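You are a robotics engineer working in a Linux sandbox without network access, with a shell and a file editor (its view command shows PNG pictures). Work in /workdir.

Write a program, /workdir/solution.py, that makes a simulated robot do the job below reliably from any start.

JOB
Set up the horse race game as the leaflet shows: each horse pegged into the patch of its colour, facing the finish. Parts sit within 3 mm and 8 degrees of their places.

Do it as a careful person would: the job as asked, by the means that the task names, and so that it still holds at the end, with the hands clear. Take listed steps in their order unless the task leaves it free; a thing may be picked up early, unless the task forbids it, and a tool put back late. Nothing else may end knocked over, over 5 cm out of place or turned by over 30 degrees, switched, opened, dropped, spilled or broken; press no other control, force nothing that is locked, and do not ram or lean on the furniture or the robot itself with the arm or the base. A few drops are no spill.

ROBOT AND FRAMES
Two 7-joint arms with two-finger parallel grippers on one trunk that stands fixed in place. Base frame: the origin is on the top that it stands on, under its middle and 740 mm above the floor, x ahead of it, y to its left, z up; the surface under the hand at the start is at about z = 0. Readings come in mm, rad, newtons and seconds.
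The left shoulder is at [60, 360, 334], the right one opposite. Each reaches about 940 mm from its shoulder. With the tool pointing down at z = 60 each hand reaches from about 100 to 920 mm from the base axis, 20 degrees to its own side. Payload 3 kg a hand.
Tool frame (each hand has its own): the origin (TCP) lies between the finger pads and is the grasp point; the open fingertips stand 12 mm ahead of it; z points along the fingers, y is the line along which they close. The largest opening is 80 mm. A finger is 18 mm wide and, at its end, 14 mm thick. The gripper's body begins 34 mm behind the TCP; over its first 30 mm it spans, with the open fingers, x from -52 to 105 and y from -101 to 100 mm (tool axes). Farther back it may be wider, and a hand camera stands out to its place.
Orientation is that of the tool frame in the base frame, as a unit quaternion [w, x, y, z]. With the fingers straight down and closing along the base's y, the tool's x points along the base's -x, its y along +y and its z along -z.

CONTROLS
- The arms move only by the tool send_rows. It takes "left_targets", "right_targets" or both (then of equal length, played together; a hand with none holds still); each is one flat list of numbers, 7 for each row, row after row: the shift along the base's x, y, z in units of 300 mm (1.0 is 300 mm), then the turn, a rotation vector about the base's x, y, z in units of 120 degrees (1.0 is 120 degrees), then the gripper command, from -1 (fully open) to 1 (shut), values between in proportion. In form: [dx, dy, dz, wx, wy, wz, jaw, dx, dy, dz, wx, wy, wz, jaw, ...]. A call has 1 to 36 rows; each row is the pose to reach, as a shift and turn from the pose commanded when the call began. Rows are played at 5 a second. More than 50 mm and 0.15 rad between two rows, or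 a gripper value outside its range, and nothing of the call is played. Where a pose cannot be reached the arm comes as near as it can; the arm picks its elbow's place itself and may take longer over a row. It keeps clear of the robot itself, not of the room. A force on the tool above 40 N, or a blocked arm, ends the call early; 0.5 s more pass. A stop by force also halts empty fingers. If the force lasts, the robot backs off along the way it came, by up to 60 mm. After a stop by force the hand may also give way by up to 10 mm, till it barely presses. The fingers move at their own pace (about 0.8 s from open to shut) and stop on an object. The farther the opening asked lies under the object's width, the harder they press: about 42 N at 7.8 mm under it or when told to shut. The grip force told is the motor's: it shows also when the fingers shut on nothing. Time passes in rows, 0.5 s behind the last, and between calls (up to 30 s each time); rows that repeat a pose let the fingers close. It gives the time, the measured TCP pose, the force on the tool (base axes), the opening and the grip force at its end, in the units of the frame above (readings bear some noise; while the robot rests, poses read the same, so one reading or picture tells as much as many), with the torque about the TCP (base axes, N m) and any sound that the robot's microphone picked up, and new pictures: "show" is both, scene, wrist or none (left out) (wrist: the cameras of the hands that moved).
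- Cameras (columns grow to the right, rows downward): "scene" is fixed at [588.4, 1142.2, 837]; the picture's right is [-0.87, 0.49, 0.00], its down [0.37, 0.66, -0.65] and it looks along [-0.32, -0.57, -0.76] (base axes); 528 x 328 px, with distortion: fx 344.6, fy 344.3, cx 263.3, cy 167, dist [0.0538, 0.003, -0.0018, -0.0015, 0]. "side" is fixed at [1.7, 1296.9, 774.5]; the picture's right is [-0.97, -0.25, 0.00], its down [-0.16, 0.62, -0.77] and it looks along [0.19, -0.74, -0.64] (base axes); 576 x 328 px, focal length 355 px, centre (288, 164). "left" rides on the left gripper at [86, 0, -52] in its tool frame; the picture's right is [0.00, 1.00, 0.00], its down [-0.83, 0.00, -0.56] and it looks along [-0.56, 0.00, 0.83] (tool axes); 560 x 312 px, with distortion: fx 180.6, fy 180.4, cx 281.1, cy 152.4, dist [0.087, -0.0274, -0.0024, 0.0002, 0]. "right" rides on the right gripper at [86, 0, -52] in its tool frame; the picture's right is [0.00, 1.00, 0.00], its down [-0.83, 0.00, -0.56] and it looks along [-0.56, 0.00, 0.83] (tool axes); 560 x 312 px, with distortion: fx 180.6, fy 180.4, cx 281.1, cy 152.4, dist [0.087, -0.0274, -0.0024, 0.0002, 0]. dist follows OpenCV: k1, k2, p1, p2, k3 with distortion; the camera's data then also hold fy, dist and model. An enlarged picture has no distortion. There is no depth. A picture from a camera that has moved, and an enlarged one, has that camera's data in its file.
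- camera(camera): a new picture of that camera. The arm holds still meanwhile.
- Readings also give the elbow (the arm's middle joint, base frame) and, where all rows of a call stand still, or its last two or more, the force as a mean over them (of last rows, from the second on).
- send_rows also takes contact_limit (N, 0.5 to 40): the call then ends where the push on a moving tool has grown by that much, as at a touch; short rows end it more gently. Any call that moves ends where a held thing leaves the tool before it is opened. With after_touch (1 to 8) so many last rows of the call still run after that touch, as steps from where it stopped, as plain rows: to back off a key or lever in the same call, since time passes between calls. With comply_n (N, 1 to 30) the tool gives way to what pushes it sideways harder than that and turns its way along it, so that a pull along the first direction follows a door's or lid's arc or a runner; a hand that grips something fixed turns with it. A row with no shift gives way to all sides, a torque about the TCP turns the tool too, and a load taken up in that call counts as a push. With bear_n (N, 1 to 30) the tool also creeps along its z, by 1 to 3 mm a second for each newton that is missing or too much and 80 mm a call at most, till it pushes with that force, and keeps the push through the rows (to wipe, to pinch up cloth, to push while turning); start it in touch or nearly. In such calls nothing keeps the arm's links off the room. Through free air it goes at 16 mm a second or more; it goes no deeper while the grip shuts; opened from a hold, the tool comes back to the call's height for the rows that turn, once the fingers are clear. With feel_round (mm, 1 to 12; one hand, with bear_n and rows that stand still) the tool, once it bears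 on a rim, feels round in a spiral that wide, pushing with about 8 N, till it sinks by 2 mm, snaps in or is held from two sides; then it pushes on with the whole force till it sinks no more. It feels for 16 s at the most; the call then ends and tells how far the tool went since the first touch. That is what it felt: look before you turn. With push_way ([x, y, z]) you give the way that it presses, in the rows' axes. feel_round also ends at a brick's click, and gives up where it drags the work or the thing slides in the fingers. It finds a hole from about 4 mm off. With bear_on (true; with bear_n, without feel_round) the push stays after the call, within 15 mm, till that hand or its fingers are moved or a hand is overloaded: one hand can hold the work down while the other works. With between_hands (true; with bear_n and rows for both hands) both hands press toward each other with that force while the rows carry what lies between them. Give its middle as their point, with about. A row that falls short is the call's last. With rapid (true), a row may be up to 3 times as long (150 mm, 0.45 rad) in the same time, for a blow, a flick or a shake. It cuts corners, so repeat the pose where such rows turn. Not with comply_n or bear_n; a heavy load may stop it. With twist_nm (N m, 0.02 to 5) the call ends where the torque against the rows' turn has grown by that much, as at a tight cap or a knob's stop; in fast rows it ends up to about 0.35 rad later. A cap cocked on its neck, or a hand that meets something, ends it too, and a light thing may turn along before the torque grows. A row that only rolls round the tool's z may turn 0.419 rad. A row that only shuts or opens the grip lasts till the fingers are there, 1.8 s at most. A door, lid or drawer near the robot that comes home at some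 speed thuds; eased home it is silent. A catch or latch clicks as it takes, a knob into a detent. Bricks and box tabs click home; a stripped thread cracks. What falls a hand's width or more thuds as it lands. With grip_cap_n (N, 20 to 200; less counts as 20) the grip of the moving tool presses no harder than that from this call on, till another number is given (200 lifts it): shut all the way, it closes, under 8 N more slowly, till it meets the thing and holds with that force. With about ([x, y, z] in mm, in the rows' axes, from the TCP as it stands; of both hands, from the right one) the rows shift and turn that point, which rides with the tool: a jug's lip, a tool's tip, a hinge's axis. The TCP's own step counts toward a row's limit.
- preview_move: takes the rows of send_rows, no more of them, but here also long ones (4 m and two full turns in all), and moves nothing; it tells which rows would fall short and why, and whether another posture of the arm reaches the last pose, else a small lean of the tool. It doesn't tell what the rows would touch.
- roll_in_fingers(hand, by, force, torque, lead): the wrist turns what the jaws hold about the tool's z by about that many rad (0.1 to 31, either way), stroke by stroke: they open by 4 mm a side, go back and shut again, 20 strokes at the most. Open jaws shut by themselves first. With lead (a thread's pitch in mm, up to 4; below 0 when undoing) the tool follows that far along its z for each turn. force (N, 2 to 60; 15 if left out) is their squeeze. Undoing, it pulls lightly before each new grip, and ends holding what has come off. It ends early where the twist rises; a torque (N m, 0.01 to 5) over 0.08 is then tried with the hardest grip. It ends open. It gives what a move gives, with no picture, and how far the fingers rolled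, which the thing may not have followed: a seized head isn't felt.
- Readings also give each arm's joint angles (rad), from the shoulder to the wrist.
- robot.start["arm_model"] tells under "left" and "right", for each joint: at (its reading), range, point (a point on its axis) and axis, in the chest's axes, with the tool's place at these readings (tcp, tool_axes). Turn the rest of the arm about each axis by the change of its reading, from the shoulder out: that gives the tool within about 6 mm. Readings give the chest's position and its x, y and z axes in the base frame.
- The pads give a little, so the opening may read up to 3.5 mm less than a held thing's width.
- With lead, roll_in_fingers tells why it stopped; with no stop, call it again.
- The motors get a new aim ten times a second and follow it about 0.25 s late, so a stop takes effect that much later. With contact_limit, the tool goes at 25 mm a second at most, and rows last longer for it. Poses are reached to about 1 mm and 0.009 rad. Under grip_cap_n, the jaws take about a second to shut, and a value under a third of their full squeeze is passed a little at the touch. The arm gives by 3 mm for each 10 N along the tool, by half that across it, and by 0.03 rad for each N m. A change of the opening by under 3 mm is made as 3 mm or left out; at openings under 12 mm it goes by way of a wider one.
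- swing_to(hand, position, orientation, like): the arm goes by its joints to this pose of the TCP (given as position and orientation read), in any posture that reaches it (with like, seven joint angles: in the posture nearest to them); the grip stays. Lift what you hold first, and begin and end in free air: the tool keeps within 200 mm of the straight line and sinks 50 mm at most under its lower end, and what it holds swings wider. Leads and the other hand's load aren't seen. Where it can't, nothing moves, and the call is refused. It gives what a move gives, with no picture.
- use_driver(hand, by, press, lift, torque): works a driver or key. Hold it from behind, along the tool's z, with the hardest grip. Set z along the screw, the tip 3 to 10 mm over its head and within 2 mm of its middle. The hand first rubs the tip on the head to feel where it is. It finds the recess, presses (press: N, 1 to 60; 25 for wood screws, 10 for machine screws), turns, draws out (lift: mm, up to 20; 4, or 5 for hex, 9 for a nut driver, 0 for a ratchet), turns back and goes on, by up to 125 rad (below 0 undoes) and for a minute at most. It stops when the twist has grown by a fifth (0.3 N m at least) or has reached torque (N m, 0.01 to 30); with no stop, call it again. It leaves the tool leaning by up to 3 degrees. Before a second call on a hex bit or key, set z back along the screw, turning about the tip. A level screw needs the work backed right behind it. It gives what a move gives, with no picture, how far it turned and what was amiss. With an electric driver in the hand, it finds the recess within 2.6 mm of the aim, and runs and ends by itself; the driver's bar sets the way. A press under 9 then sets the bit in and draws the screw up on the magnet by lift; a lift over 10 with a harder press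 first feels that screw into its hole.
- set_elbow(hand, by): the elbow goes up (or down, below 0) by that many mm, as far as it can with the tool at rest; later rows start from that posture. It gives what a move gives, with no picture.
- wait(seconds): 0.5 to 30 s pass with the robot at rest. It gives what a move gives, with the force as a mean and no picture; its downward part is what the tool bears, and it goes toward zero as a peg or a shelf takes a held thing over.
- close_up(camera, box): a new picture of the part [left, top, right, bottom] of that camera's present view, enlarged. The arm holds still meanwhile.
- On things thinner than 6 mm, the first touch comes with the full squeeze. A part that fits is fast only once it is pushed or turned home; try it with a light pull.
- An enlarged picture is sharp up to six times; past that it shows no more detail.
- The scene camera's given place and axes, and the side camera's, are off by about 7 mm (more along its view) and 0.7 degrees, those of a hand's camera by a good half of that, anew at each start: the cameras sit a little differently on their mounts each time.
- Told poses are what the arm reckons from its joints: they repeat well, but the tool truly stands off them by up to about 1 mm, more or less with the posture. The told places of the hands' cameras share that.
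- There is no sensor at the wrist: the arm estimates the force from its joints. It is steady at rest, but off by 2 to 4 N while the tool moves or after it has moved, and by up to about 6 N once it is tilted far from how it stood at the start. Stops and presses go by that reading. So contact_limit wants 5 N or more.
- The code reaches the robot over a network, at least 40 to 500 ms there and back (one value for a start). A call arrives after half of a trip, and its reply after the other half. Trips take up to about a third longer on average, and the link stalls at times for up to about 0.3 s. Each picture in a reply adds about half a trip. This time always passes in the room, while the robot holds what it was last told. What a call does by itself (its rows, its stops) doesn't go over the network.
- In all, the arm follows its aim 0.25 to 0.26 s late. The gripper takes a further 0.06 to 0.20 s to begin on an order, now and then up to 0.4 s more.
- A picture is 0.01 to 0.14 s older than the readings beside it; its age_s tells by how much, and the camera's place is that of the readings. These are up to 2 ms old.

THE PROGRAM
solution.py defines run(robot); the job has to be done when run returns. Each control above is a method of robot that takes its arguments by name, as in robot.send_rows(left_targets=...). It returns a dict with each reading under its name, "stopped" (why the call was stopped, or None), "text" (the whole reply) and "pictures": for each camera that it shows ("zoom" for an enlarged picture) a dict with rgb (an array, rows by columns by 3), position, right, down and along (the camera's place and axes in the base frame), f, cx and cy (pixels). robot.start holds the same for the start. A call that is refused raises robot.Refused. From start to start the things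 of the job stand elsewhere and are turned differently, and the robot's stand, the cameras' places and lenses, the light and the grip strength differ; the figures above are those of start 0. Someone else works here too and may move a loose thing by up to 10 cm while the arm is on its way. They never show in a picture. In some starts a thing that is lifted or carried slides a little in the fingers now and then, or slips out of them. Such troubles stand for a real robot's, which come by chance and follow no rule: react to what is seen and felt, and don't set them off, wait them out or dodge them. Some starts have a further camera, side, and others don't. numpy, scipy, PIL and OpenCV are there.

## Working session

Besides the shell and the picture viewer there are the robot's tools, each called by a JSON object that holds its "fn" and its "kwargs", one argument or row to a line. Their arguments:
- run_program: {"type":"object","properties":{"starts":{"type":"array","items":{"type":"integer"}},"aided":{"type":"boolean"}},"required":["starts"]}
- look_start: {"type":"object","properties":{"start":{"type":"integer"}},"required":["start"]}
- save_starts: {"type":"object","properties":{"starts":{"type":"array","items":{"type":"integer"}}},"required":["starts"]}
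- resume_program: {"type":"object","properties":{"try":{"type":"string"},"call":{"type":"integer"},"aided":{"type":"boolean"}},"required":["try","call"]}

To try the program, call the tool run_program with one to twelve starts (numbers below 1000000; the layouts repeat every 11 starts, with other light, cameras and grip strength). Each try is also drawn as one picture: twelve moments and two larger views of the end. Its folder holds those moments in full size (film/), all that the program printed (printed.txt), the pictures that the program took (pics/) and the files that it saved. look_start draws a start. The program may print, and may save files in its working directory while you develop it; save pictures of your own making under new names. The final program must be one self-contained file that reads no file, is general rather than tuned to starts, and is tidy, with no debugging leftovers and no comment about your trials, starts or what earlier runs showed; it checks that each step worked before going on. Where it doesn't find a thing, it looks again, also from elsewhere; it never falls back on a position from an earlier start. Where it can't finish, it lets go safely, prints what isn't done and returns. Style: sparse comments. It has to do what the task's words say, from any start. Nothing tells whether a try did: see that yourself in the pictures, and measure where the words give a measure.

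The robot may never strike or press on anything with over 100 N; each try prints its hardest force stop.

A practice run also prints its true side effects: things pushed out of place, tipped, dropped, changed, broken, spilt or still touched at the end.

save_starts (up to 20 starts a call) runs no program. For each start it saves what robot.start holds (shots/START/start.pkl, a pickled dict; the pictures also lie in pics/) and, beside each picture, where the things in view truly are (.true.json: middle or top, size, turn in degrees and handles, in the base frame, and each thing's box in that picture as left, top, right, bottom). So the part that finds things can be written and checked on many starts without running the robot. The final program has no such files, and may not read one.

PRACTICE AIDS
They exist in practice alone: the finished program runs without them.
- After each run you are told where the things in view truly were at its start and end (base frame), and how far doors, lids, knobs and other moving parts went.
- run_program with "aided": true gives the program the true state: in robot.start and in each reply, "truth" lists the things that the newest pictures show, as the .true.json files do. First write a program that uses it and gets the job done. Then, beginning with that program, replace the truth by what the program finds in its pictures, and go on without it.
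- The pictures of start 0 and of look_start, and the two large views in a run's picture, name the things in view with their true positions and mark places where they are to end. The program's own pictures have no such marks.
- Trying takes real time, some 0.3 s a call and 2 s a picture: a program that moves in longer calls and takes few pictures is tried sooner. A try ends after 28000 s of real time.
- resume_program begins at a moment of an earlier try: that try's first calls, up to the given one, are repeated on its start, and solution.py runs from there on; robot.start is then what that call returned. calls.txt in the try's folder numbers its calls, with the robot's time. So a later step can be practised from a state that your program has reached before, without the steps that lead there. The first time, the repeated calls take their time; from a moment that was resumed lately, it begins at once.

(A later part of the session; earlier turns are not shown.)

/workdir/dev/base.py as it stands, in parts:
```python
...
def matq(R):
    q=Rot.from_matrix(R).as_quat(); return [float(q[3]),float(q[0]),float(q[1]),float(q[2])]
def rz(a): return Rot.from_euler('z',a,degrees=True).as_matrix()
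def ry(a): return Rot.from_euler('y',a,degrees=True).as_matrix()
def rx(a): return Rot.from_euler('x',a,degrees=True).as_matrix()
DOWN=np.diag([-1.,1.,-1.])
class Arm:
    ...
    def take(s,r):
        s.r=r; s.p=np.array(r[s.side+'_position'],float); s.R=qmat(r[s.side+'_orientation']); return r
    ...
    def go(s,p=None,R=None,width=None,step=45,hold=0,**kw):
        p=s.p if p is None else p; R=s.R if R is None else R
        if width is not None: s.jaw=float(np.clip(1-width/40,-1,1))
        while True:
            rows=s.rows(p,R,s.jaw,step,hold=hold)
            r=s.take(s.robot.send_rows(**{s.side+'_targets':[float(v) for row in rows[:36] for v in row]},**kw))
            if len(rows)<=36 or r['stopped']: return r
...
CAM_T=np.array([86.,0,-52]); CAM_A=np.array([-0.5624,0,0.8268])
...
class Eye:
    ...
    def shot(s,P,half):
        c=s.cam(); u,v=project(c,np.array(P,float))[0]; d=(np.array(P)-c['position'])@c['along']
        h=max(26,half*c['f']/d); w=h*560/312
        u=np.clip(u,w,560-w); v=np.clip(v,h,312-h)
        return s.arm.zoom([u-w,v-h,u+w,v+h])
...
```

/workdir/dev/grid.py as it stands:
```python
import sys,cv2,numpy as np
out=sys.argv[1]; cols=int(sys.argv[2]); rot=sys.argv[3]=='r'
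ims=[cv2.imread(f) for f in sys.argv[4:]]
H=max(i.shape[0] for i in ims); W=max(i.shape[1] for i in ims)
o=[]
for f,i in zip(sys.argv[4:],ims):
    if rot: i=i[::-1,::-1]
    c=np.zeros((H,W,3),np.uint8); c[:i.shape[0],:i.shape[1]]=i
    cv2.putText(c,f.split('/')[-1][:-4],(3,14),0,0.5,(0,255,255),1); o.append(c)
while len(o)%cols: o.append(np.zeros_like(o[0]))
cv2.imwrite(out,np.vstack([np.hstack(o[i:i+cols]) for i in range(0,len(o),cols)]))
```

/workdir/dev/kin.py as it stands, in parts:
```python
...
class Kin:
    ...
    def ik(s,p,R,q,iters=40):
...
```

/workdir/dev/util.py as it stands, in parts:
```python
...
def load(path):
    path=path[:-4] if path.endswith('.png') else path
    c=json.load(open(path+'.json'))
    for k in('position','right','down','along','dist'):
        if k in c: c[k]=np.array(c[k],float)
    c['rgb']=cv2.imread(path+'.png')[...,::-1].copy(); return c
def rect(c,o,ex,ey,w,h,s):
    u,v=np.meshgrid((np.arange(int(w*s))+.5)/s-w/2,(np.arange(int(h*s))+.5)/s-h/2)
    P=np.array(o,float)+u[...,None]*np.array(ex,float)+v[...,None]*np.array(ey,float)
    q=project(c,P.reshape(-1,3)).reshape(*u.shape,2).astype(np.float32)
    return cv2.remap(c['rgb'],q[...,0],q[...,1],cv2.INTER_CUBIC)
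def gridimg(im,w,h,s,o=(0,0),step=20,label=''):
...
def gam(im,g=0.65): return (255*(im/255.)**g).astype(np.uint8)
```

{"fn": "run_program", "kwargs": {
  "starts": [10],
  "aided": true
}}

```text
start 10: the program ran to its end; ended at 36 s after 25 calls; force stops 0; side effects: none; picture: runs/008_start10/film.png
truly, at the start (base frame, mm): race track board middle [318.0, -27.0, 11.0], turned -90.0 degrees; red horse middle [83.0, 177.0, 25.0], turned 109.0 degrees; blue horse middle [475.0, 347.0, 25.0], turned -62.0 degrees; yellow horse middle [135.0, 166.0, 25.0], turned 102.0 degrees; purple horse middle [299.0, 317.0, 35.0], turned -90.0 degrees; orange horse middle [374.0, 231.0, 35.0], turned -90.0 degrees; black horse middle [302.0, 410.0, 25.0], turned 33.0 degrees; white fence middle [225.0, -298.0, 30.0], turned -90.0 degrees; white fence middle [80.0, -191.0, 20.0], turned 100.0 degrees; white fence middle [315.0, -298.0, 30.0], turned -90.0 degrees; white fence middle [577.0, -256.0, 20.0], turned -125.0 degrees; striped post middle [415.0, -250.0, 58.0], turned -90.0 degrees; striped post middle [415.0, -298.0, 58.0], turned -90.0 degrees; little gold cup middle [492.0, -331.0, 11.0], turned 77.0 degrees; finish beam middle [273.0, -408.0, 13.0], turned -94.0 degrees; race game leaflet middle [605.0, 28.0, 133.0], turned -92.0 degrees
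truly, at the end (base frame, mm): race track board middle [318.0, -27.0, 11.0], turned -90.0 degrees; red horse middle [83.0, 177.0, 25.0], turned 109.0 degrees; blue horse middle [475.0, 347.0, 25.0], turned -62.0 degrees; yellow horse middle [135.0, 166.0, 25.0], turned 102.0 degrees; purple horse middle [299.0, 317.0, 35.0], turned -90.0 degrees; orange horse middle [374.0, 231.0, 35.0], turned -90.0 degrees; black horse middle [302.0, 410.0, 25.0], turned 33.0 degrees; white fence middle [225.0, -298.0, 30.0], turned -90.0 degrees; white fence middle [80.0, -191.0, 20.0], turned 100.0 degrees; white fence middle [315.0, -298.0, 30.0], turned -90.0 degrees; white fence middle [577.0, -256.0, 20.0], turned -125.0 degrees; striped post middle [415.0, -250.0, 58.0], turned -90.0 degrees; striped post middle [415.0, -298.0, 58.0], turned -90.0 degrees; little gold cup middle [492.0, -331.0, 11.0], turned 77.0 degrees; finish beam middle [273.0, -408.0, 13.0], turned -94.0 degrees; race game leaflet middle [605.0, 28.0, 133.0], turned -92.0 degrees
ort': "row 1 (row 1: the arm would meet the robot's body; short by 39.0 mm and 0.0 rad; no clear posture reaches the last pose from here; it does with the tool turned by [-0.192, 0.192, 0.0] rad about the base axes)", 'truth': [{'name': 'race track board', 'centre': [318.0, -27.0, 11.0], 'size': [360.0, 272.0, 22.0], 'yaw': -90.0, 'tilt': 0, 'foot_top_z': [0.0, 22.0]}, {'name': 'red horse', 'centre': [83.0, 177.0, 25.0], 'size': [62.0, 13.0, 50.0], 'yaw': 109.0, 'tilt': 0, 'foot_top_z': [0.0, 50.0]}, {'name': 'blue horse', 'centre': [475.0, 347.0, 25.0], 'size': [62.0, 13.0, 50.0], 'yaw': -62.0, 'tilt': 0, 'foot_top_z': [0.0, 50.0]}, {'name': 'yellow horse', 'centre': [135.0, 166.0, 25.0], 'size': [62.0, 13.0, 50.0], 'yaw': 102.0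, 'tilt': 0, 'foot_top_z': [0.0, 50.0]}, {'name': 'purple horse', 'centre': [299.0, 317.0, 35.0], 'size': [62.0, 13.0, 50.0], 'yaw': -90.0, 'tilt': 0, 'foot_top_z': [10.0, 60.0]}, {'name': 'orange horse', 'centre': [374.0, 231.0, 35.0], 'size': [62.0, 13.0, 50.0], 'yaw': -90.0, 'tilt': 0, 'foot_top_z': [10.0, 60.0]}, {'name': 'black horse', 'centre': [302.0, 410.0, 25.0], 'size': [62.0, 13.0, 50.0], 'yaw': 33.0, 'tilt': 0, 'foot_top_z': [0.0, 50.0]}, {'name': 'white fence', 'centre': [225.0, -298.0, 30.0], 'size': [112.0, 10.0, 40.0], 'yaw': -90.0, 'tilt': 0, 'foot_top_z': [10.0, 50.0]}, {'name': 'white fence', 'centre': [80.0, -191.0, 20.0], 'size': [112.0, 10.0, 40.0], 'yaw': 100.0, 'tilt': 0, 'foot_top_z': [0.0, 40.0]}, {'name': 'white fence', 'centre': [315.0, -298.0, 30.0], 'size': [112.0, 10.0, 40.0], 'yaw': -90.0, 'tilt': 0, 'foot_top_z': [10.0, 50.0]}, {'name': 'white fence', 'centre': [577.0, -256.0, 20.0], 'size': [112.0, 10.0, 40.0], 'yaw': -125.0, 'tilt': 0, 'foot_top_z': [0.0, 40.0]}, {'name': 'striped post', 'centre': [415.0, -250.0, 58.0], 'size': [18.0, 18.0, 96.0], 'yaw': -90.0, 'tilt': 0, 'foot_top_z': [10.0, 106.0]}, {'name': 'striped post', 'centre': [415.0, -298.0, 58.0], 'size': [18.0, 18.0, 96.0], 'yaw': -90.0, 'tilt': 0, 'foot_top_z': [10.0, 106.0]}, {'name': 'little gold cup', 'centre': [492.0, -331.0, 11.0], 'size': [26.0, 26.0, 50.0], 'yaw': 77.0, 'tilt': 87, 'foot_top_z': [-6.0, 28.0]}, {'name': 'finish beam', 'centre': [273.0, -408.0, 13.0], 'size': [16.0, 268.0, 26.0], 'yaw': -94.0, 'tilt': 0, 'foot_top_z': [0.0, 26.0]}, {'name': 'race game leaflet', 'centre': [605.0, 28.0, 133.0], 'size': [420.0, 193.0, 265.0], 'yaw': -92.0, 'tilt': 0, 'foot_top_z': [0.0, 265.0]}], 'pictures': {}} 0.40186047554016113
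```

```bash
cd /workdir; R=$(ls -d runs/* | tail -1); cat $R/printed.txt | cut -c1-900; python3 dev/grid.py dev/g.png 2 r $(ls $R/pics/*.png | tail -n +5)
```

```text
swing left [350, 600, 300] e [0.] dq [-0.475 -0.477 -0.598  0.368 -0.116  0.109 -0.985] 
  off like [ 0.007 -0.003 -0.006  0.004 -0.002 -0.004  0.001] dt 2.5 wall 1.55 perr [-0.3 -0.2 -0.4] fkerr [ 0.348 -0.664 -0.033] [-0.002  0.001 -0.001] None
   []
pic wall 0.8585073947906494
swing right [400, -500, 300] e [0.] dq [-0.263 -0.563 -0.26   0.471 -0.124  0.085 -0.426] 
  off like [ 0.018 -0.004 -0.021  0.002 -0.008 -0.001  0.005] dt 5.0 wall 1.24 perr [-0.4 -0.1  0. ] fkerr [ 0.057 -0.278 -0.002] [ 0.001  0.    -0.   ] None
   []
pic wall 0.7799034118652344
swing left [298.099 355.26  395.79 ] e [0.] dq [ 0.786 -0.387 -0.198 -0.052  0.171  0.68  -1.586] 
  off like [ 0.013 -0.004 -0.009 -0.001 -0.006 -0.001  0.006] dt 6.4 wall 2.14 perr [ 0.201 -0.06   0.41 ] fkerr [0.194 0.153 0.036] [ 0.001  0.001 -0.001] None
   []
pic wall 0.7719557285308838
swing right [ 298.099 -355.26   395.79 ] e [0.] dq [ 0.703 -0.46  -0.335 -0.073  0.073  0.668 -1.723] 
  off like [-0.005  0.001  0.002  0.003  0.003 -0.003 -0.006] dt 7.8 wall 2.14 perr [-0.099  0.06  -0.19 ] fkerr [-0.035  0.317 -0.506] [-0.     0.001  0.002] None
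   []
pic wall 0.8093349933624268
swing right [400, -500, 300] e [0.] dq [-0.262  0.352 -0.078  0.052 -0.365 -0.592  0.396] 
  off like [-0.017  0.011  0.015 -0.002  0.018 -0.005 -0.018] dt 2.7 wall 1.37 perr [ 0.2  0.3 -0.4] fkerr [ 0.443 -0.326  0.264] [-0.001 -0.     0.002] None
   []
pic wall 0.7124443054199219
swing left [350, 250, 200] e [0.] dq [-0.086  0.362  0.577  0.368  0.085 -0.96   0.878] 
  off like [ 0.001  0.004  0.    -0.005 -0.008  0.007  0.009] dt 9.8 wall 1.67 perr [-0.2 -0.5  0. ] fkerr [0.402 0.012 0.279] [-0.     0.001  0.001] None
   []
pic wall 0.7605082988739014
swing left [200, 120, 200] e [0.104] dq [ 0.52  -0.181  0.231  0.042  0.241  0.082 -0.184] 
  off like [-0.213 -0.077  0.275  0.026  0.248  0.08  -0.169] dt 2.5 wall 1.29 perr [-0.2 -0.2 -0.3] fkerr [-0.362 -0.134  0.13 ] [ 0.002 -0.    -0.001] None
   []
pic wall 0.6579968929290771
swing left [350, 500, 200] e [0.] dq [-1.048  0.306 -0.598 -0.096 -0.559 -0.186  0.458] 
  off like [ 0.009 -0.001 -0.011  0.    -0.003 -0.004 -0.001] dt 3.4 wall 1.89 perr [0.  0.3 0.2] fkerr [ 0.996 -0.152  0.54 ] [ 0.001 -0.002  0.001] None
   []
pic wall 0.8158719539642334
swing left [450, 500, 130] e [0.] dq [ 0.163  0.498 -0.071 -0.253 -0.063 -0.239 -0.72 ] 
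  off like [ 0.001  0.    -0.002 -0.003  0.     0.005 -0.002] dt 2.8 wall 1.48 perr [0.1 0.3 0.3] fkerr [0.148 0.234 0.04 ] [0.001 0.001 0.002] None
   []
pic wall 0.619002103805542
swing left [350, 20, 130] e [0.] dq [ 0.346  0.122  0.831 -0.106 -0.222  0.037  2.942] 
  off like [ 0.005  0.002 -0.004 -0.002 -0.003  0.005  0.004] dt 5.7 wall 3.01 perr [ 0.   0.1 -0.3] fkerr [-0.29   0.086 -0.171] [ 0.    -0.     0.001] None
   []
pic wall 0.7122571468353271
[63, 496, 150] {'stopped': None, 'text': 'left hand would fall short: row 1 (row 1: joint 4 at its end (1 is at the shoulder); short by 367.0 mm and 0.611 rad; another posture of the arm reaches the last pose)', 'left hand would fall short': 'row 1 (row 1: joint 4 at its end (1 is at the shoulder); short by 367.0 mm and 0.611 rad; another posture of the arm reaches the last pose)', 'truth': [{'name': 'race track board', 'centre': [318.0, -27.0, 11.0], 'size': [360.0, 272.0, 22.0], 'yaw': -90.0, 'tilt': 0, 'foot_top_z': [0.0, 22.0]}, {'name': 'red horse', 'centre': [83.0, 177.0, 25.0], 'size': [62.0, 13.0, 50.0], 'yaw': 109.0, 'tilt': 0, 'foot_top_z': [0.0, 50.0]}, {'name': 'blue horse', 'centre': [475.0, 347.0, 25.0], 'size': [62.0, 13.0, 50.0], 'yaw': -62.0, 'tilt': 0, 'foot_top_z': [0.0, 50.0]}, {'name': 'yellow horse', 'centre': [135.0, 166.0, 25.0], 'size': [62.0, 13.0, 50.0], 'yaw':
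[63, 496, 40] {'stopped': None, 'text': 'left hand would fall short: row 1 (row 1: joint 4 at its end (1 is at the shoulder); short by 368.0 mm and 0.611 rad; no clear posture reaches the last pose from here; it does with the tool turned by [-0.524, -0.07, 0.0] rad about the base axes)', 'left hand would fall short': 'row 1 (row 1: joint 4 at its end (1 is at the shoulder); short by 368.0 mm and 0.611 rad; no clear posture reaches the last pose from here; it does with the tool turned by [-0.524, -0.07, 0.0] rad about the base axes)', 'truth': [{'name': 'race track board', 'centre': [318.0, -27.0, 11.0], 'size': [360.0, 272.0, 22.0], 'yaw': -90.0, 'tilt': 0, 'foot_top_z': [0.0, 22.0]}, {'name': 'red horse', 'centre': [83.0, 177.0, 25.0], 'size': [62.0, 13.0, 50.0], 'yaw': 109.0, 'tilt': 0, 'foot_top_z': [0.0, 50.0]}, {'name': 'blue horse', 'centre': [475.0, 347.0, 25.0], 'size': [62.0, 13
[72, 72, 40] {'stopped': None, 'text': 'every row is in reach', 'every row is in reach': '', 'truth': [{'name': 'race track board', 'centre': [318.0, -27.0, 11.0], 'size': [360.0, 272.0, 22.0], 'yaw': -90.0, 'tilt': 0, 'foot_top_z': [0.0, 22.0]}, {'name': 'red horse', 'centre': [83.0, 177.0, 25.0], 'size': [62.0, 13.0, 50.0], 'yaw': 109.0, 'tilt': 0, 'foot_top_z': [0.0, 50.0]}, {'name': 'blue horse', 'centre': [475.0, 347.0, 25.0], 'size': [62.0, 13.0, 50.0], 'yaw': -62.0, 'tilt': 0, 'foot_top_z': [0.0, 50.0]}, {'name': 'yellow horse', 'centre': [135.0, 166.0, 25.0], 'size': [62.0, 13.0, 50.0], 'yaw': 102.0, 'tilt': 0, 'foot_top_z': [0.0, 50.0]}, {'name': 'purple horse', 'centre': [299.0, 317.0, 35.0], 'size': [62.0, 13.0, 50.0], 'yaw': -90.0, 'tilt': 0, 'foot_top_z': [10.0, 60.0]}, {'name': 'orange horse', 'centre': [374.0, 231.0, 35.0], 'size': [62.0, 13.0, 50.0], 'yaw': -90.0, 'tilt':
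[700, 0, 100] {'stopped': None, 'text': 'every row is in reach', 'every row is in reach': '', 'truth': [{'name': 'race track board', 'centre': [318.0, -27.0, 11.0], 'size': [360.0, 272.0, 22.0], 'yaw': -90.0, 'tilt': 0, 'foot_top_z': [0.0, 22.0]}, {'name': 'red horse', 'centre': [83.0, 177.0, 25.0], 'size': [62.0, 13.0, 50.0], 'yaw': 109.0, 'tilt': 0, 'foot_top_z': [0.0, 50.0]}, {'name': 'blue horse', 'centre': [475.0, 347.0, 25.0], 'size': [62.0, 13.0, 50.0], 'yaw': -62.0, 'tilt': 0, 'foot_top_z': [0.0, 50.0]}, {'name': 'yellow horse', 'centre': [135.0, 166.0, 25.0], 'size': [62.0, 13.0, 50.0], 'yaw': 102.0, 'tilt': 0, 'foot_top_z': [0.0, 50.0]}, {'name': 'purple horse', 'centre': [299.0, 317.0, 35.0], 'size': [62.0, 13.0, 50.0], 'yaw': -90.0, 'tilt': 0, 'foot_top_z': [10.0, 60.0]}, {'name': 'orange horse', 'centre': [374.0, 231.0, 35.0], 'size': [62.0, 13.0, 50.0], 'yaw': -90.0, 'tilt'
[200, -300, 100] {'stopped': None, 'text': "left hand would fall short: row 1 (row 1: the arm would meet the robot's body; short by 39.0 mm and 0.0 rad; no clear posture reaches the last pose from here; it does with the tool turned by [-0.192, 0.192, 0.0] rad about the base axes)", 'left hand would fall short': "row 1 (row 1: the arm would meet the robot's body; short by 39.0 mm and 0.0 rad; no clear posture reaches the last pose from here; it does with the tool turned by [-0.192, 0.192, 0.0] rad about the base axes)", 'truth': [{'name': 'race track board', 'centre': [318.0, -27.0, 11.0], 'size': [360.0, 272.0, 22.0], 'yaw': -90.0, 'tilt': 0, 'foot_top_z': [0.0, 22.0]}, {'name': 'red horse', 'centre': [83.0, 177.0, 25.0], 'size': [62.0, 13.0, 50.0], 'yaw': 109.0, 'tilt': 0, 'foot_top_z': [0.0, 50.0]}, {'name': 'blue horse', 'centre': [475.0, 347.0, 25.0], 'size': [62.0, 13.0, 50.0], 'yaw
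```

View /workdir/dev/g.png

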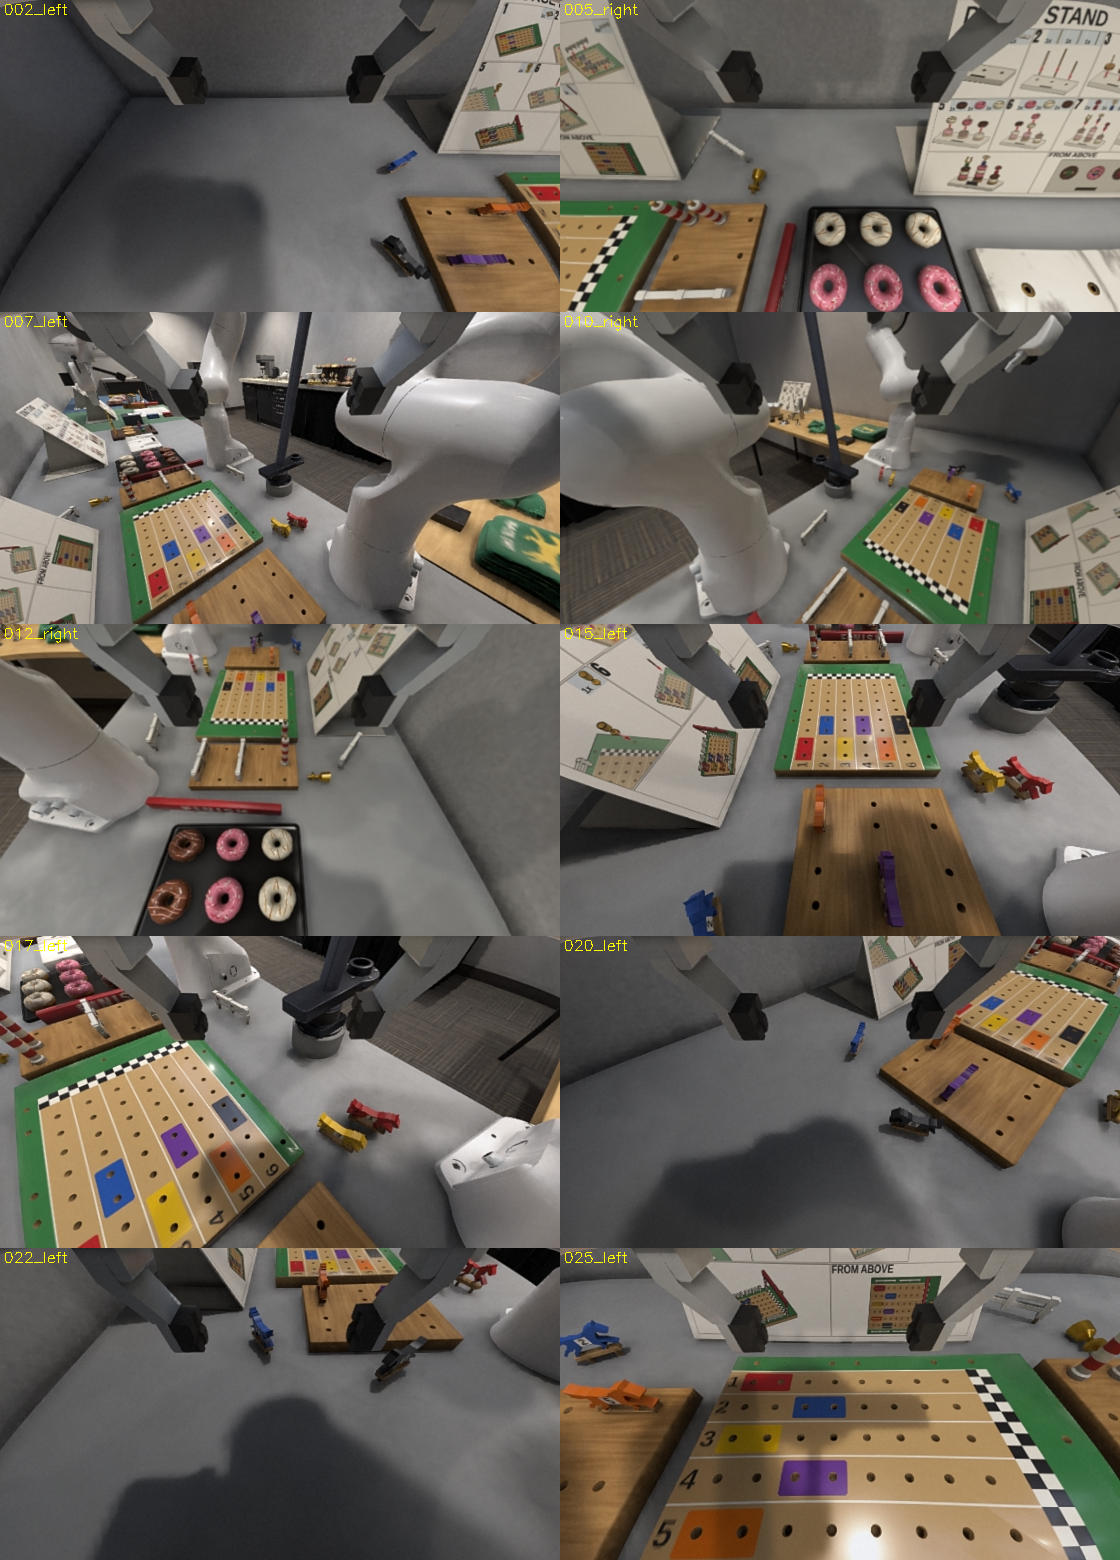

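```bash
cd /workdir; python3 - <<'E'
import sys; sys.path.insert(0,'/workdir/dev')
from util import *
D='/workdir/runs/008_start10/pics/'
def mk(n,o3,ex,ey,o,w,h,s,step=20):
    return gridimg(gam(rect(load(D+n),o3,ex,ey,w,h,s)),w,h,s,o,step,n)
a=np.hstack([mk('007_left',[0,0,250],[1,0,0],[0,0,-1],(0,-250),320,560,1.2,40),mk('010_right',[0,0,250],[1,0,0],[0,0,-1],(0,-250),320,560,1.2,40),
 mk('007_left',[0,0,250],[0,1,0],[0,0,-1],(0,-250),320,560,1.2,40),mk('010_right',[0,0,250],[0,1,0],[0,0,-1],(0,-250),320,560,1.2,40)])
b=np.hstack([mk('017_left',[20,0,0],[1,0,0],[0,1,0],(20,0),256,240,2),mk('017_left',[20,0,90],[1,0,0],[0,1,0],(20,0),256,240,2),mk('015_left',[20,0,90],[1,0,0],[0,1,0],(20,0),256,240,2)])
cv2.imwrite('/workdir/dev/g1.png',np.vstack([a,b])[...,::-1])
a=np.hstack([mk('012_right',[620,-182,120],[1,0,0],[0,0,-1],(620,-120),384,340,2),mk('015_left',[620,238,120],[1,0,0],[0,0,-1],(620,-120),384,340,2)])
b=np.hstack([mk('002_left',[500,700,0],[1,0,0],[0,1,0],(500,700),768,900,1,50),mk('005_right',[500,-500,0],[1,0,0],[0,1,0],(500,-500),768,900,1,50)])
cv2.imwrite('/workdir/dev/g2.png',np.vstack([a,b])[...,::-1])
E
```

```text
(no output)
```

View /workdir/dev/g1.png

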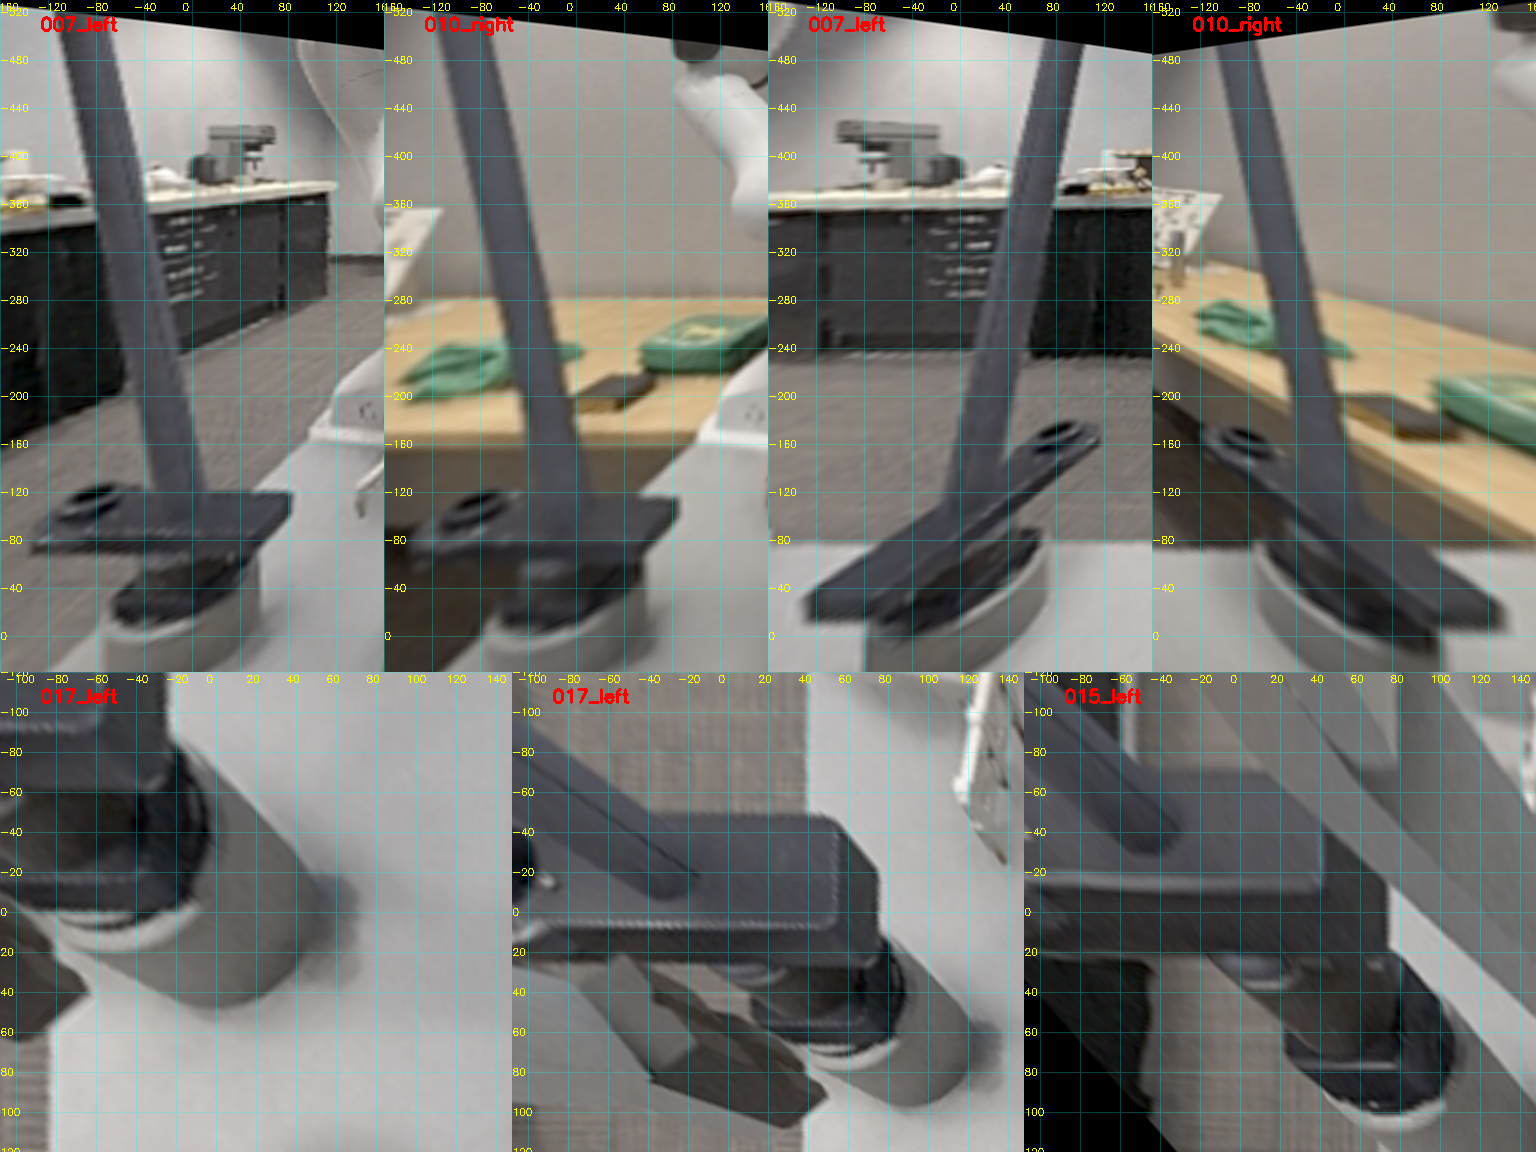

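View /workdir/dev/g2.png

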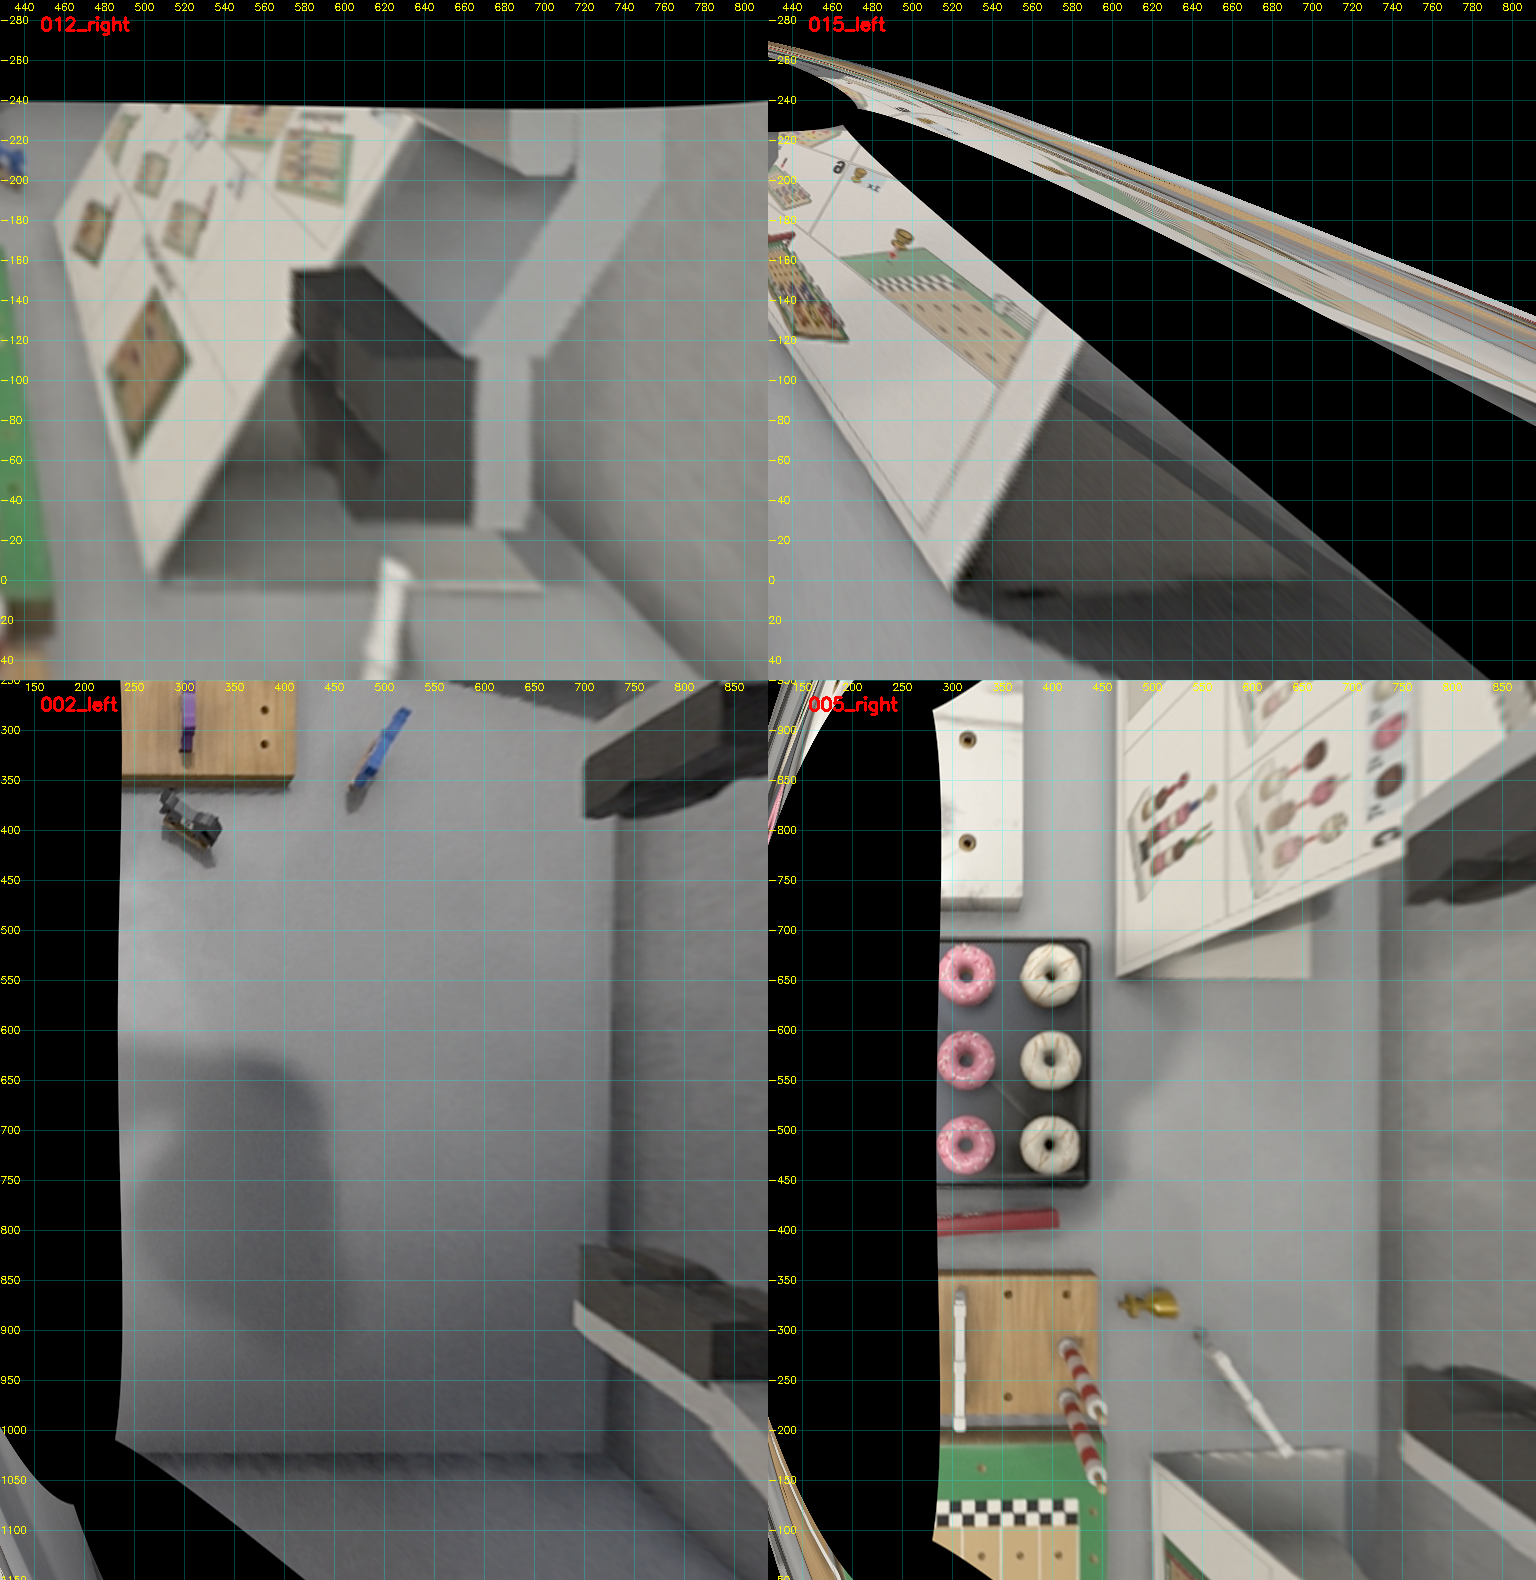

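```bash
cd /workdir; python3 - <<'E'
import pickle,numpy as np
np.set_printoptions(precision=3,suppress=True,linewidth=200)
def dh(q):
    a=[0,0,0,82.5,-82.5,0,88]; d=[334,0,316,0,384,0,0]; al=np.radians([0,-90,90,90,-90,90,90]); T=np.eye(4); out=[]
    for j in range(7):
        ca,sa,c,s=np.cos(al[j]),np.sin(al[j]),np.cos(q[j]),np.sin(q[j])
        T=T@np.array([[c,-s,0,a[j]],[s*ca,c*ca,-sa,-d[j]*sa],[s*sa,c*sa,ca,d[j]*ca],[0,0,0,1]]); out.append(T)
    return out
for s in (0,3,8):
  d=pickle.load(open(f'shots/{s}/start.pkl','rb'))
  for side,sg,off in (('left',[-1,1,-1,-1,-1,-1,-1],[0,0,0,0,0,np.pi,np.pi/4]),('right',[1,1,1,-1,1,-1,1],[0,0,0,0,0,np.pi,np.pi/4])):
    m=d['arm_model'][side]; q=np.array(m['at'])*sg+off; T=dh(q); b=np.array(m['point'][0])
    print(side,[round(float(T[j][:3,2]@m['axis'][j]),4) for j in range(7)], T[4][:3,3]-[0,0,334]+b-m['point'][4],'tcp in 7',T[6][:3,:3].T@(np.array(m['tcp'])-b+[0,0,334]-T[6][:3,3]),(T[6][:3,:3].T@np.array(m['tool_axes']).T).ravel(), d['chest position'])
E
cat > dev/e6.py <<'E'
def run(robot):
    np.set_printoptions(precision=3,suppress=True,linewidth=200)
    a=Arm(robot,'right'); l=Arm(robot,'left'); ea=Eye(a); el=Eye(l)
    ks={'right':Kin(robot.start,'right'),'left':Kin(robot.start,'left')}
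    out=open('log.txt','w'); log={}
    def swing(arm,p,R):
        k=ks[arm.side]; q,e=k.ik(np.array(p,float),R,np.array(arm.r[arm.side+'_joint angles']))
        arm.take(robot.swing_to(hand=arm.side,position=[float(v) for v in p],orientation=matq(R),like=[float(v) for v in q[0]]))
    def view(P,dist,az,elev,off=12):
        R=rz(az)@ry(elev+off-55.78)@DOWN
        d=rz(az)@np.array([np.cos(np.radians(elev)),0,-np.sin(np.radians(elev))])
        return np.array(P)-d*dist-R@CAM_T,R
    def rec(tag,e,P,half):
        log[tag]=dict(pic=e.shot(P,half),left=(l.p.copy(),l.R.copy()),right=(a.p.copy(),a.R.copy()),side=e.arm.side)
    swing(a,[400,-450,300],DOWN)
    for e,arm,sg in ((el,l,1),(ea,a,-1)):
        for i,(P,dist,az,elev) in enumerate([([318,60,22],300,0,70),([318,-110,22],300,0,70),([330,60,22],200,-60*sg,55),([330,-110,22],200,-90*sg,45),([400,60,22],200,40*sg,55),([260,0,22],200,-30*sg,80),([400,-120,22],200,20,45)]):
            swing(arm,*view(P,dist,az,elev)); rec(f'cal_{arm.side}{i}',e,P,dist*0.33)
            if i==0: rec(f'cal_{arm.side}z',e,P,30); log[f'cal_{arm.side}w']=dict(pic=robot.camera(camera=arm.side)['pictures'][arm.side],side=arm.side)
        swing(arm,[400,450*sg,300],DOWN)
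    swing(l,[350,100,100],DOWN)
    for d in [[.2,0,0]]*4+[[-.5,0,0]]*3+[[0,.3,0]]*4+[[0,-1,0]]*2+[[0,0,-5]]*3+[[0,0,5]]*2+[[0,0,0]]*2:
        p0=l.p.copy(); R0=l.R.copy(); r=l.take(robot.send_rows(left_targets=[v/300 for v in d]+[0,0,0,-1]))
        print(d,l.p-p0,l.p,Rot.from_matrix(l.R@DOWN.T).as_rotvec(),r['left_force'],r['t'],file=out)
    swing(l,[400,450,300],DOWN)
    H=np.array([400,-120,260.])
    def show(tag,p,yaw,z,half,dz,turns):
        R=rz(yaw)@DOWN
        swing(a,[p[0],p[1],200],R); a.go(width=30); a.go([p[0],p[1],z],R,step=20); r=a.go(width=0,hold=1); print(tag,r['right_grip_width'],r['right_force'],file=out)
        a.go([p[0],p[1],z+15],step=5); a.go([p[0],p[1],200],step=30); rec(tag+'_own',ea,a.p-[0,0,dz],half)
        swing(a,H,DOWN)
        for i,(Rt,el_) in enumerate(turns):
            swing(a,H,Rt); c=a.p+a.R@[0,0,dz]
            swing(l,*view(c,max(200,half*3),-90,el_,off=15)); rec(f'{tag}{i}',el,c,half)
            if tag=='post': rec(f'{tag}{i}b',el,a.p+a.R@[0,0,50],20)
            if tag=='beam': rec(f'{tag}{i}b',el,a.p+a.R@[110,0,dz],20); rec(f'{tag}{i}c',el,a.p+a.R@[-110,0,dz],20)
        swing(l,[400,450,300],DOWN); swing(a,H,DOWN); swing(a,[p[0],p[1],200],R); a.go([p[0],p[1],z+14],R,step=30)
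        r=a.go([p[0],p[1],z-1],R,contact_limit=8); print(tag,'back',a.p,r['stopped'],r['right_force'],file=out); a.go(width=30,hold=1); a.go([p[0],p[1],200])
    show('post',[415,-250],0,80,55,22,[(rz(90)@DOWN,0)])
    show('beam',[273,-408],-4,18,90,5,[(DOWN,0),(rx(60)@DOWN,-5)])
    pickle.dump(log,open('e6.pkl','wb'))
E
cat dev/base.py dev/kin.py dev/e6.py > solution.py
```

```text
left [-1.0, 1.0, -1.0, -1.0, -1.0, -1.0, -1.0] [-0.033  0.016 -0.094] tcp in 7 [  0.025  -0.037 206.905] [-0.707 -0.707 -0.     0.707 -0.707 -0.     0.    -0.     1.   ] [-0.1, 0.0, 334.0]
right [1.0, 1.0, 1.0, -1.0, 1.0, -0.9999, 1.0] [ 0.025 -0.018 -0.098] tcp in 7 [ -0.003  -0.044 206.967] [-0.707 -0.707 -0.     0.707 -0.707  0.    -0.     0.     1.   ] [-0.1, 0.0, 334.0]
left [-1.0, 1.0, -1.0, -1.0, -1.0, -1.0, -1.0] [-0.031  0.059 -0.041] tcp in 7 [ -0.065   0.033 207.011] [-0.707 -0.707 -0.     0.707 -0.707  0.    -0.    -0.     1.   ] [0.1, -0.0, 334.1]
right [1.0, 1.0, 1.0, -0.9999, 1.0, -1.0, 1.0] [ 0.027 -0.003 -0.076] tcp in 7 [ -0.01   -0.033 206.925] [-0.707 -0.707 -0.     0.707 -0.707  0.    -0.     0.     1.   ] [0.1, -0.0, 334.1]
left [-1.0, 1.0, -1.0, -1.0, -1.0, -1.0, -1.0] [ 0.05   0.    -0.048] tcp in 7 [ -0.003   0.022 206.936] [-0.707 -0.707 -0.     0.707 -0.707  0.    -0.    -0.     1.   ] [-0.2, -0.1, 334.1]
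right [1.0, 1.0, 1.0, -1.0, 0.9999, -1.0, 1.0] [ 0.021 -0.044  0.023] tcp in 7 [  0.009  -0.009 206.953] [-0.707 -0.707 -0.     0.707 -0.707 -0.    -0.    -0.     1.   ] [-0.2, -0.1, 334.1]
```

{"fn": "run_program", "kwargs": {
  "starts": [10]
}}

```text
start 10: the program crashed; ended at 118 s after 77 calls; force stops 0; side effects: none; picture: runs/009_start10/film.png
truly, at the start (base frame, mm): race track board middle [318.0, -27.0, 11.0], turned -90.0 degrees; red horse middle [83.0, 177.0, 25.0], turned 109.0 degrees; blue horse middle [475.0, 347.0, 25.0], turned -62.0 degrees; yellow horse middle [135.0, 166.0, 25.0], turned 102.0 degrees; purple horse middle [299.0, 317.0, 35.0], turned -90.0 degrees; orange horse middle [374.0, 231.0, 35.0], turned -90.0 degrees; black horse middle [302.0, 410.0, 25.0], turned 33.0 degrees; white fence middle [225.0, -298.0, 30.0], turned -90.0 degrees; white fence middle [80.0, -191.0, 20.0], turned 100.0 degrees; white fence middle [315.0, -298.0, 30.0], turned -90.0 degrees; white fence middle [577.0, -256.0, 20.0], turned -125.0 degrees; striped post middle [415.0, -250.0, 58.0], turned -90.0 degrees; striped post middle [415.0, -298.0, 58.0], turned -90.0 degrees; little gold cup middle [492.0, -331.0, 11.0], turned 77.0 degrees; finish beam middle [273.0, -408.0, 13.0], turned -94.0 degrees; race game leaflet middle [605.0, 28.0, 133.0], turned -92.0 degrees
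truly, at the end (base frame, mm): race track board middle [318.0, -27.0, 11.0], turned -90.0 degrees; red horse middle [83.0, 177.0, 25.0], turned 109.0 degrees; blue horse middle [475.0, 347.0, 25.0], turned -62.0 degrees; yellow horse middle [135.0, 166.0, 25.0], turned 102.0 degrees; purple horse middle [299.0, 317.0, 35.0], turned -90.0 degrees; orange horse middle [374.0, 231.0, 35.0], turned -90.0 degrees; black horse middle [302.0, 410.0, 25.0], turned 33.0 degrees; white fence middle [225.0, -298.0, 30.0], turned -90.0 degrees; white fence middle [80.0, -191.0, 20.0], turned 100.0 degrees; white fence middle [315.0, -298.0, 30.0], turned -90.0 degrees; white fence middle [577.0, -256.0, 20.0], turned -125.0 degrees; striped post middle [414.0, -250.0, 58.0], turned -90.0 degrees; striped post middle [415.0, -298.0, 58.0], turned -90.0 degrees; little gold cup middle [492.0, -331.0, 11.0], turned 77.0 degrees; finish beam middle [273.0, -408.0, 13.0], turned -94.0 degrees; fence block middle [325.0, -298.0, 10.0], turned -90.0 degrees
Traceback (most recent call last):
  File "solution.py", line 120, in run
    show('beam',[273,-408],-4,18,90,5,[(DOWN,0),(rx(60)@DOWN,-5)])
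    ~~~~^^^^^^^^^^^^^^^^^^^^^^^^^^^^^^^^^^^^^^^^^^^^^^^^^^^^^^^^^^
  File "solution.py", line 109, in show
    swing(a,[p[0],p[1],200],R); a.go(width=30); a.go([p[0],p[1],z],R,step=20); r=a.go(width=0,hold=1); print(tag,r['right_grip_width'],r['right_force'],file=out)
    ~~~~~^^^^^^^^^^^^^^^^^^^^^
  File "solution.py", line 88, in swing
    arm.take(robot.swing_to(hand=arm.side,position=[float(v) for v in p],orientation=matq(R),like=[float(v) for v in q[0]]))
             ~~~~~~~~~~~~~~^^^^^^^^^^^^^^^^^^^^^^^^^^^^^^^^^^^^^^^^^^^^^^^^^^^^^^^^^^^^^^^^^^^^^^^^^^^^^^^^^^^^^^^^^^^^^^^^
Refused: it found no way there; nothing moved
```

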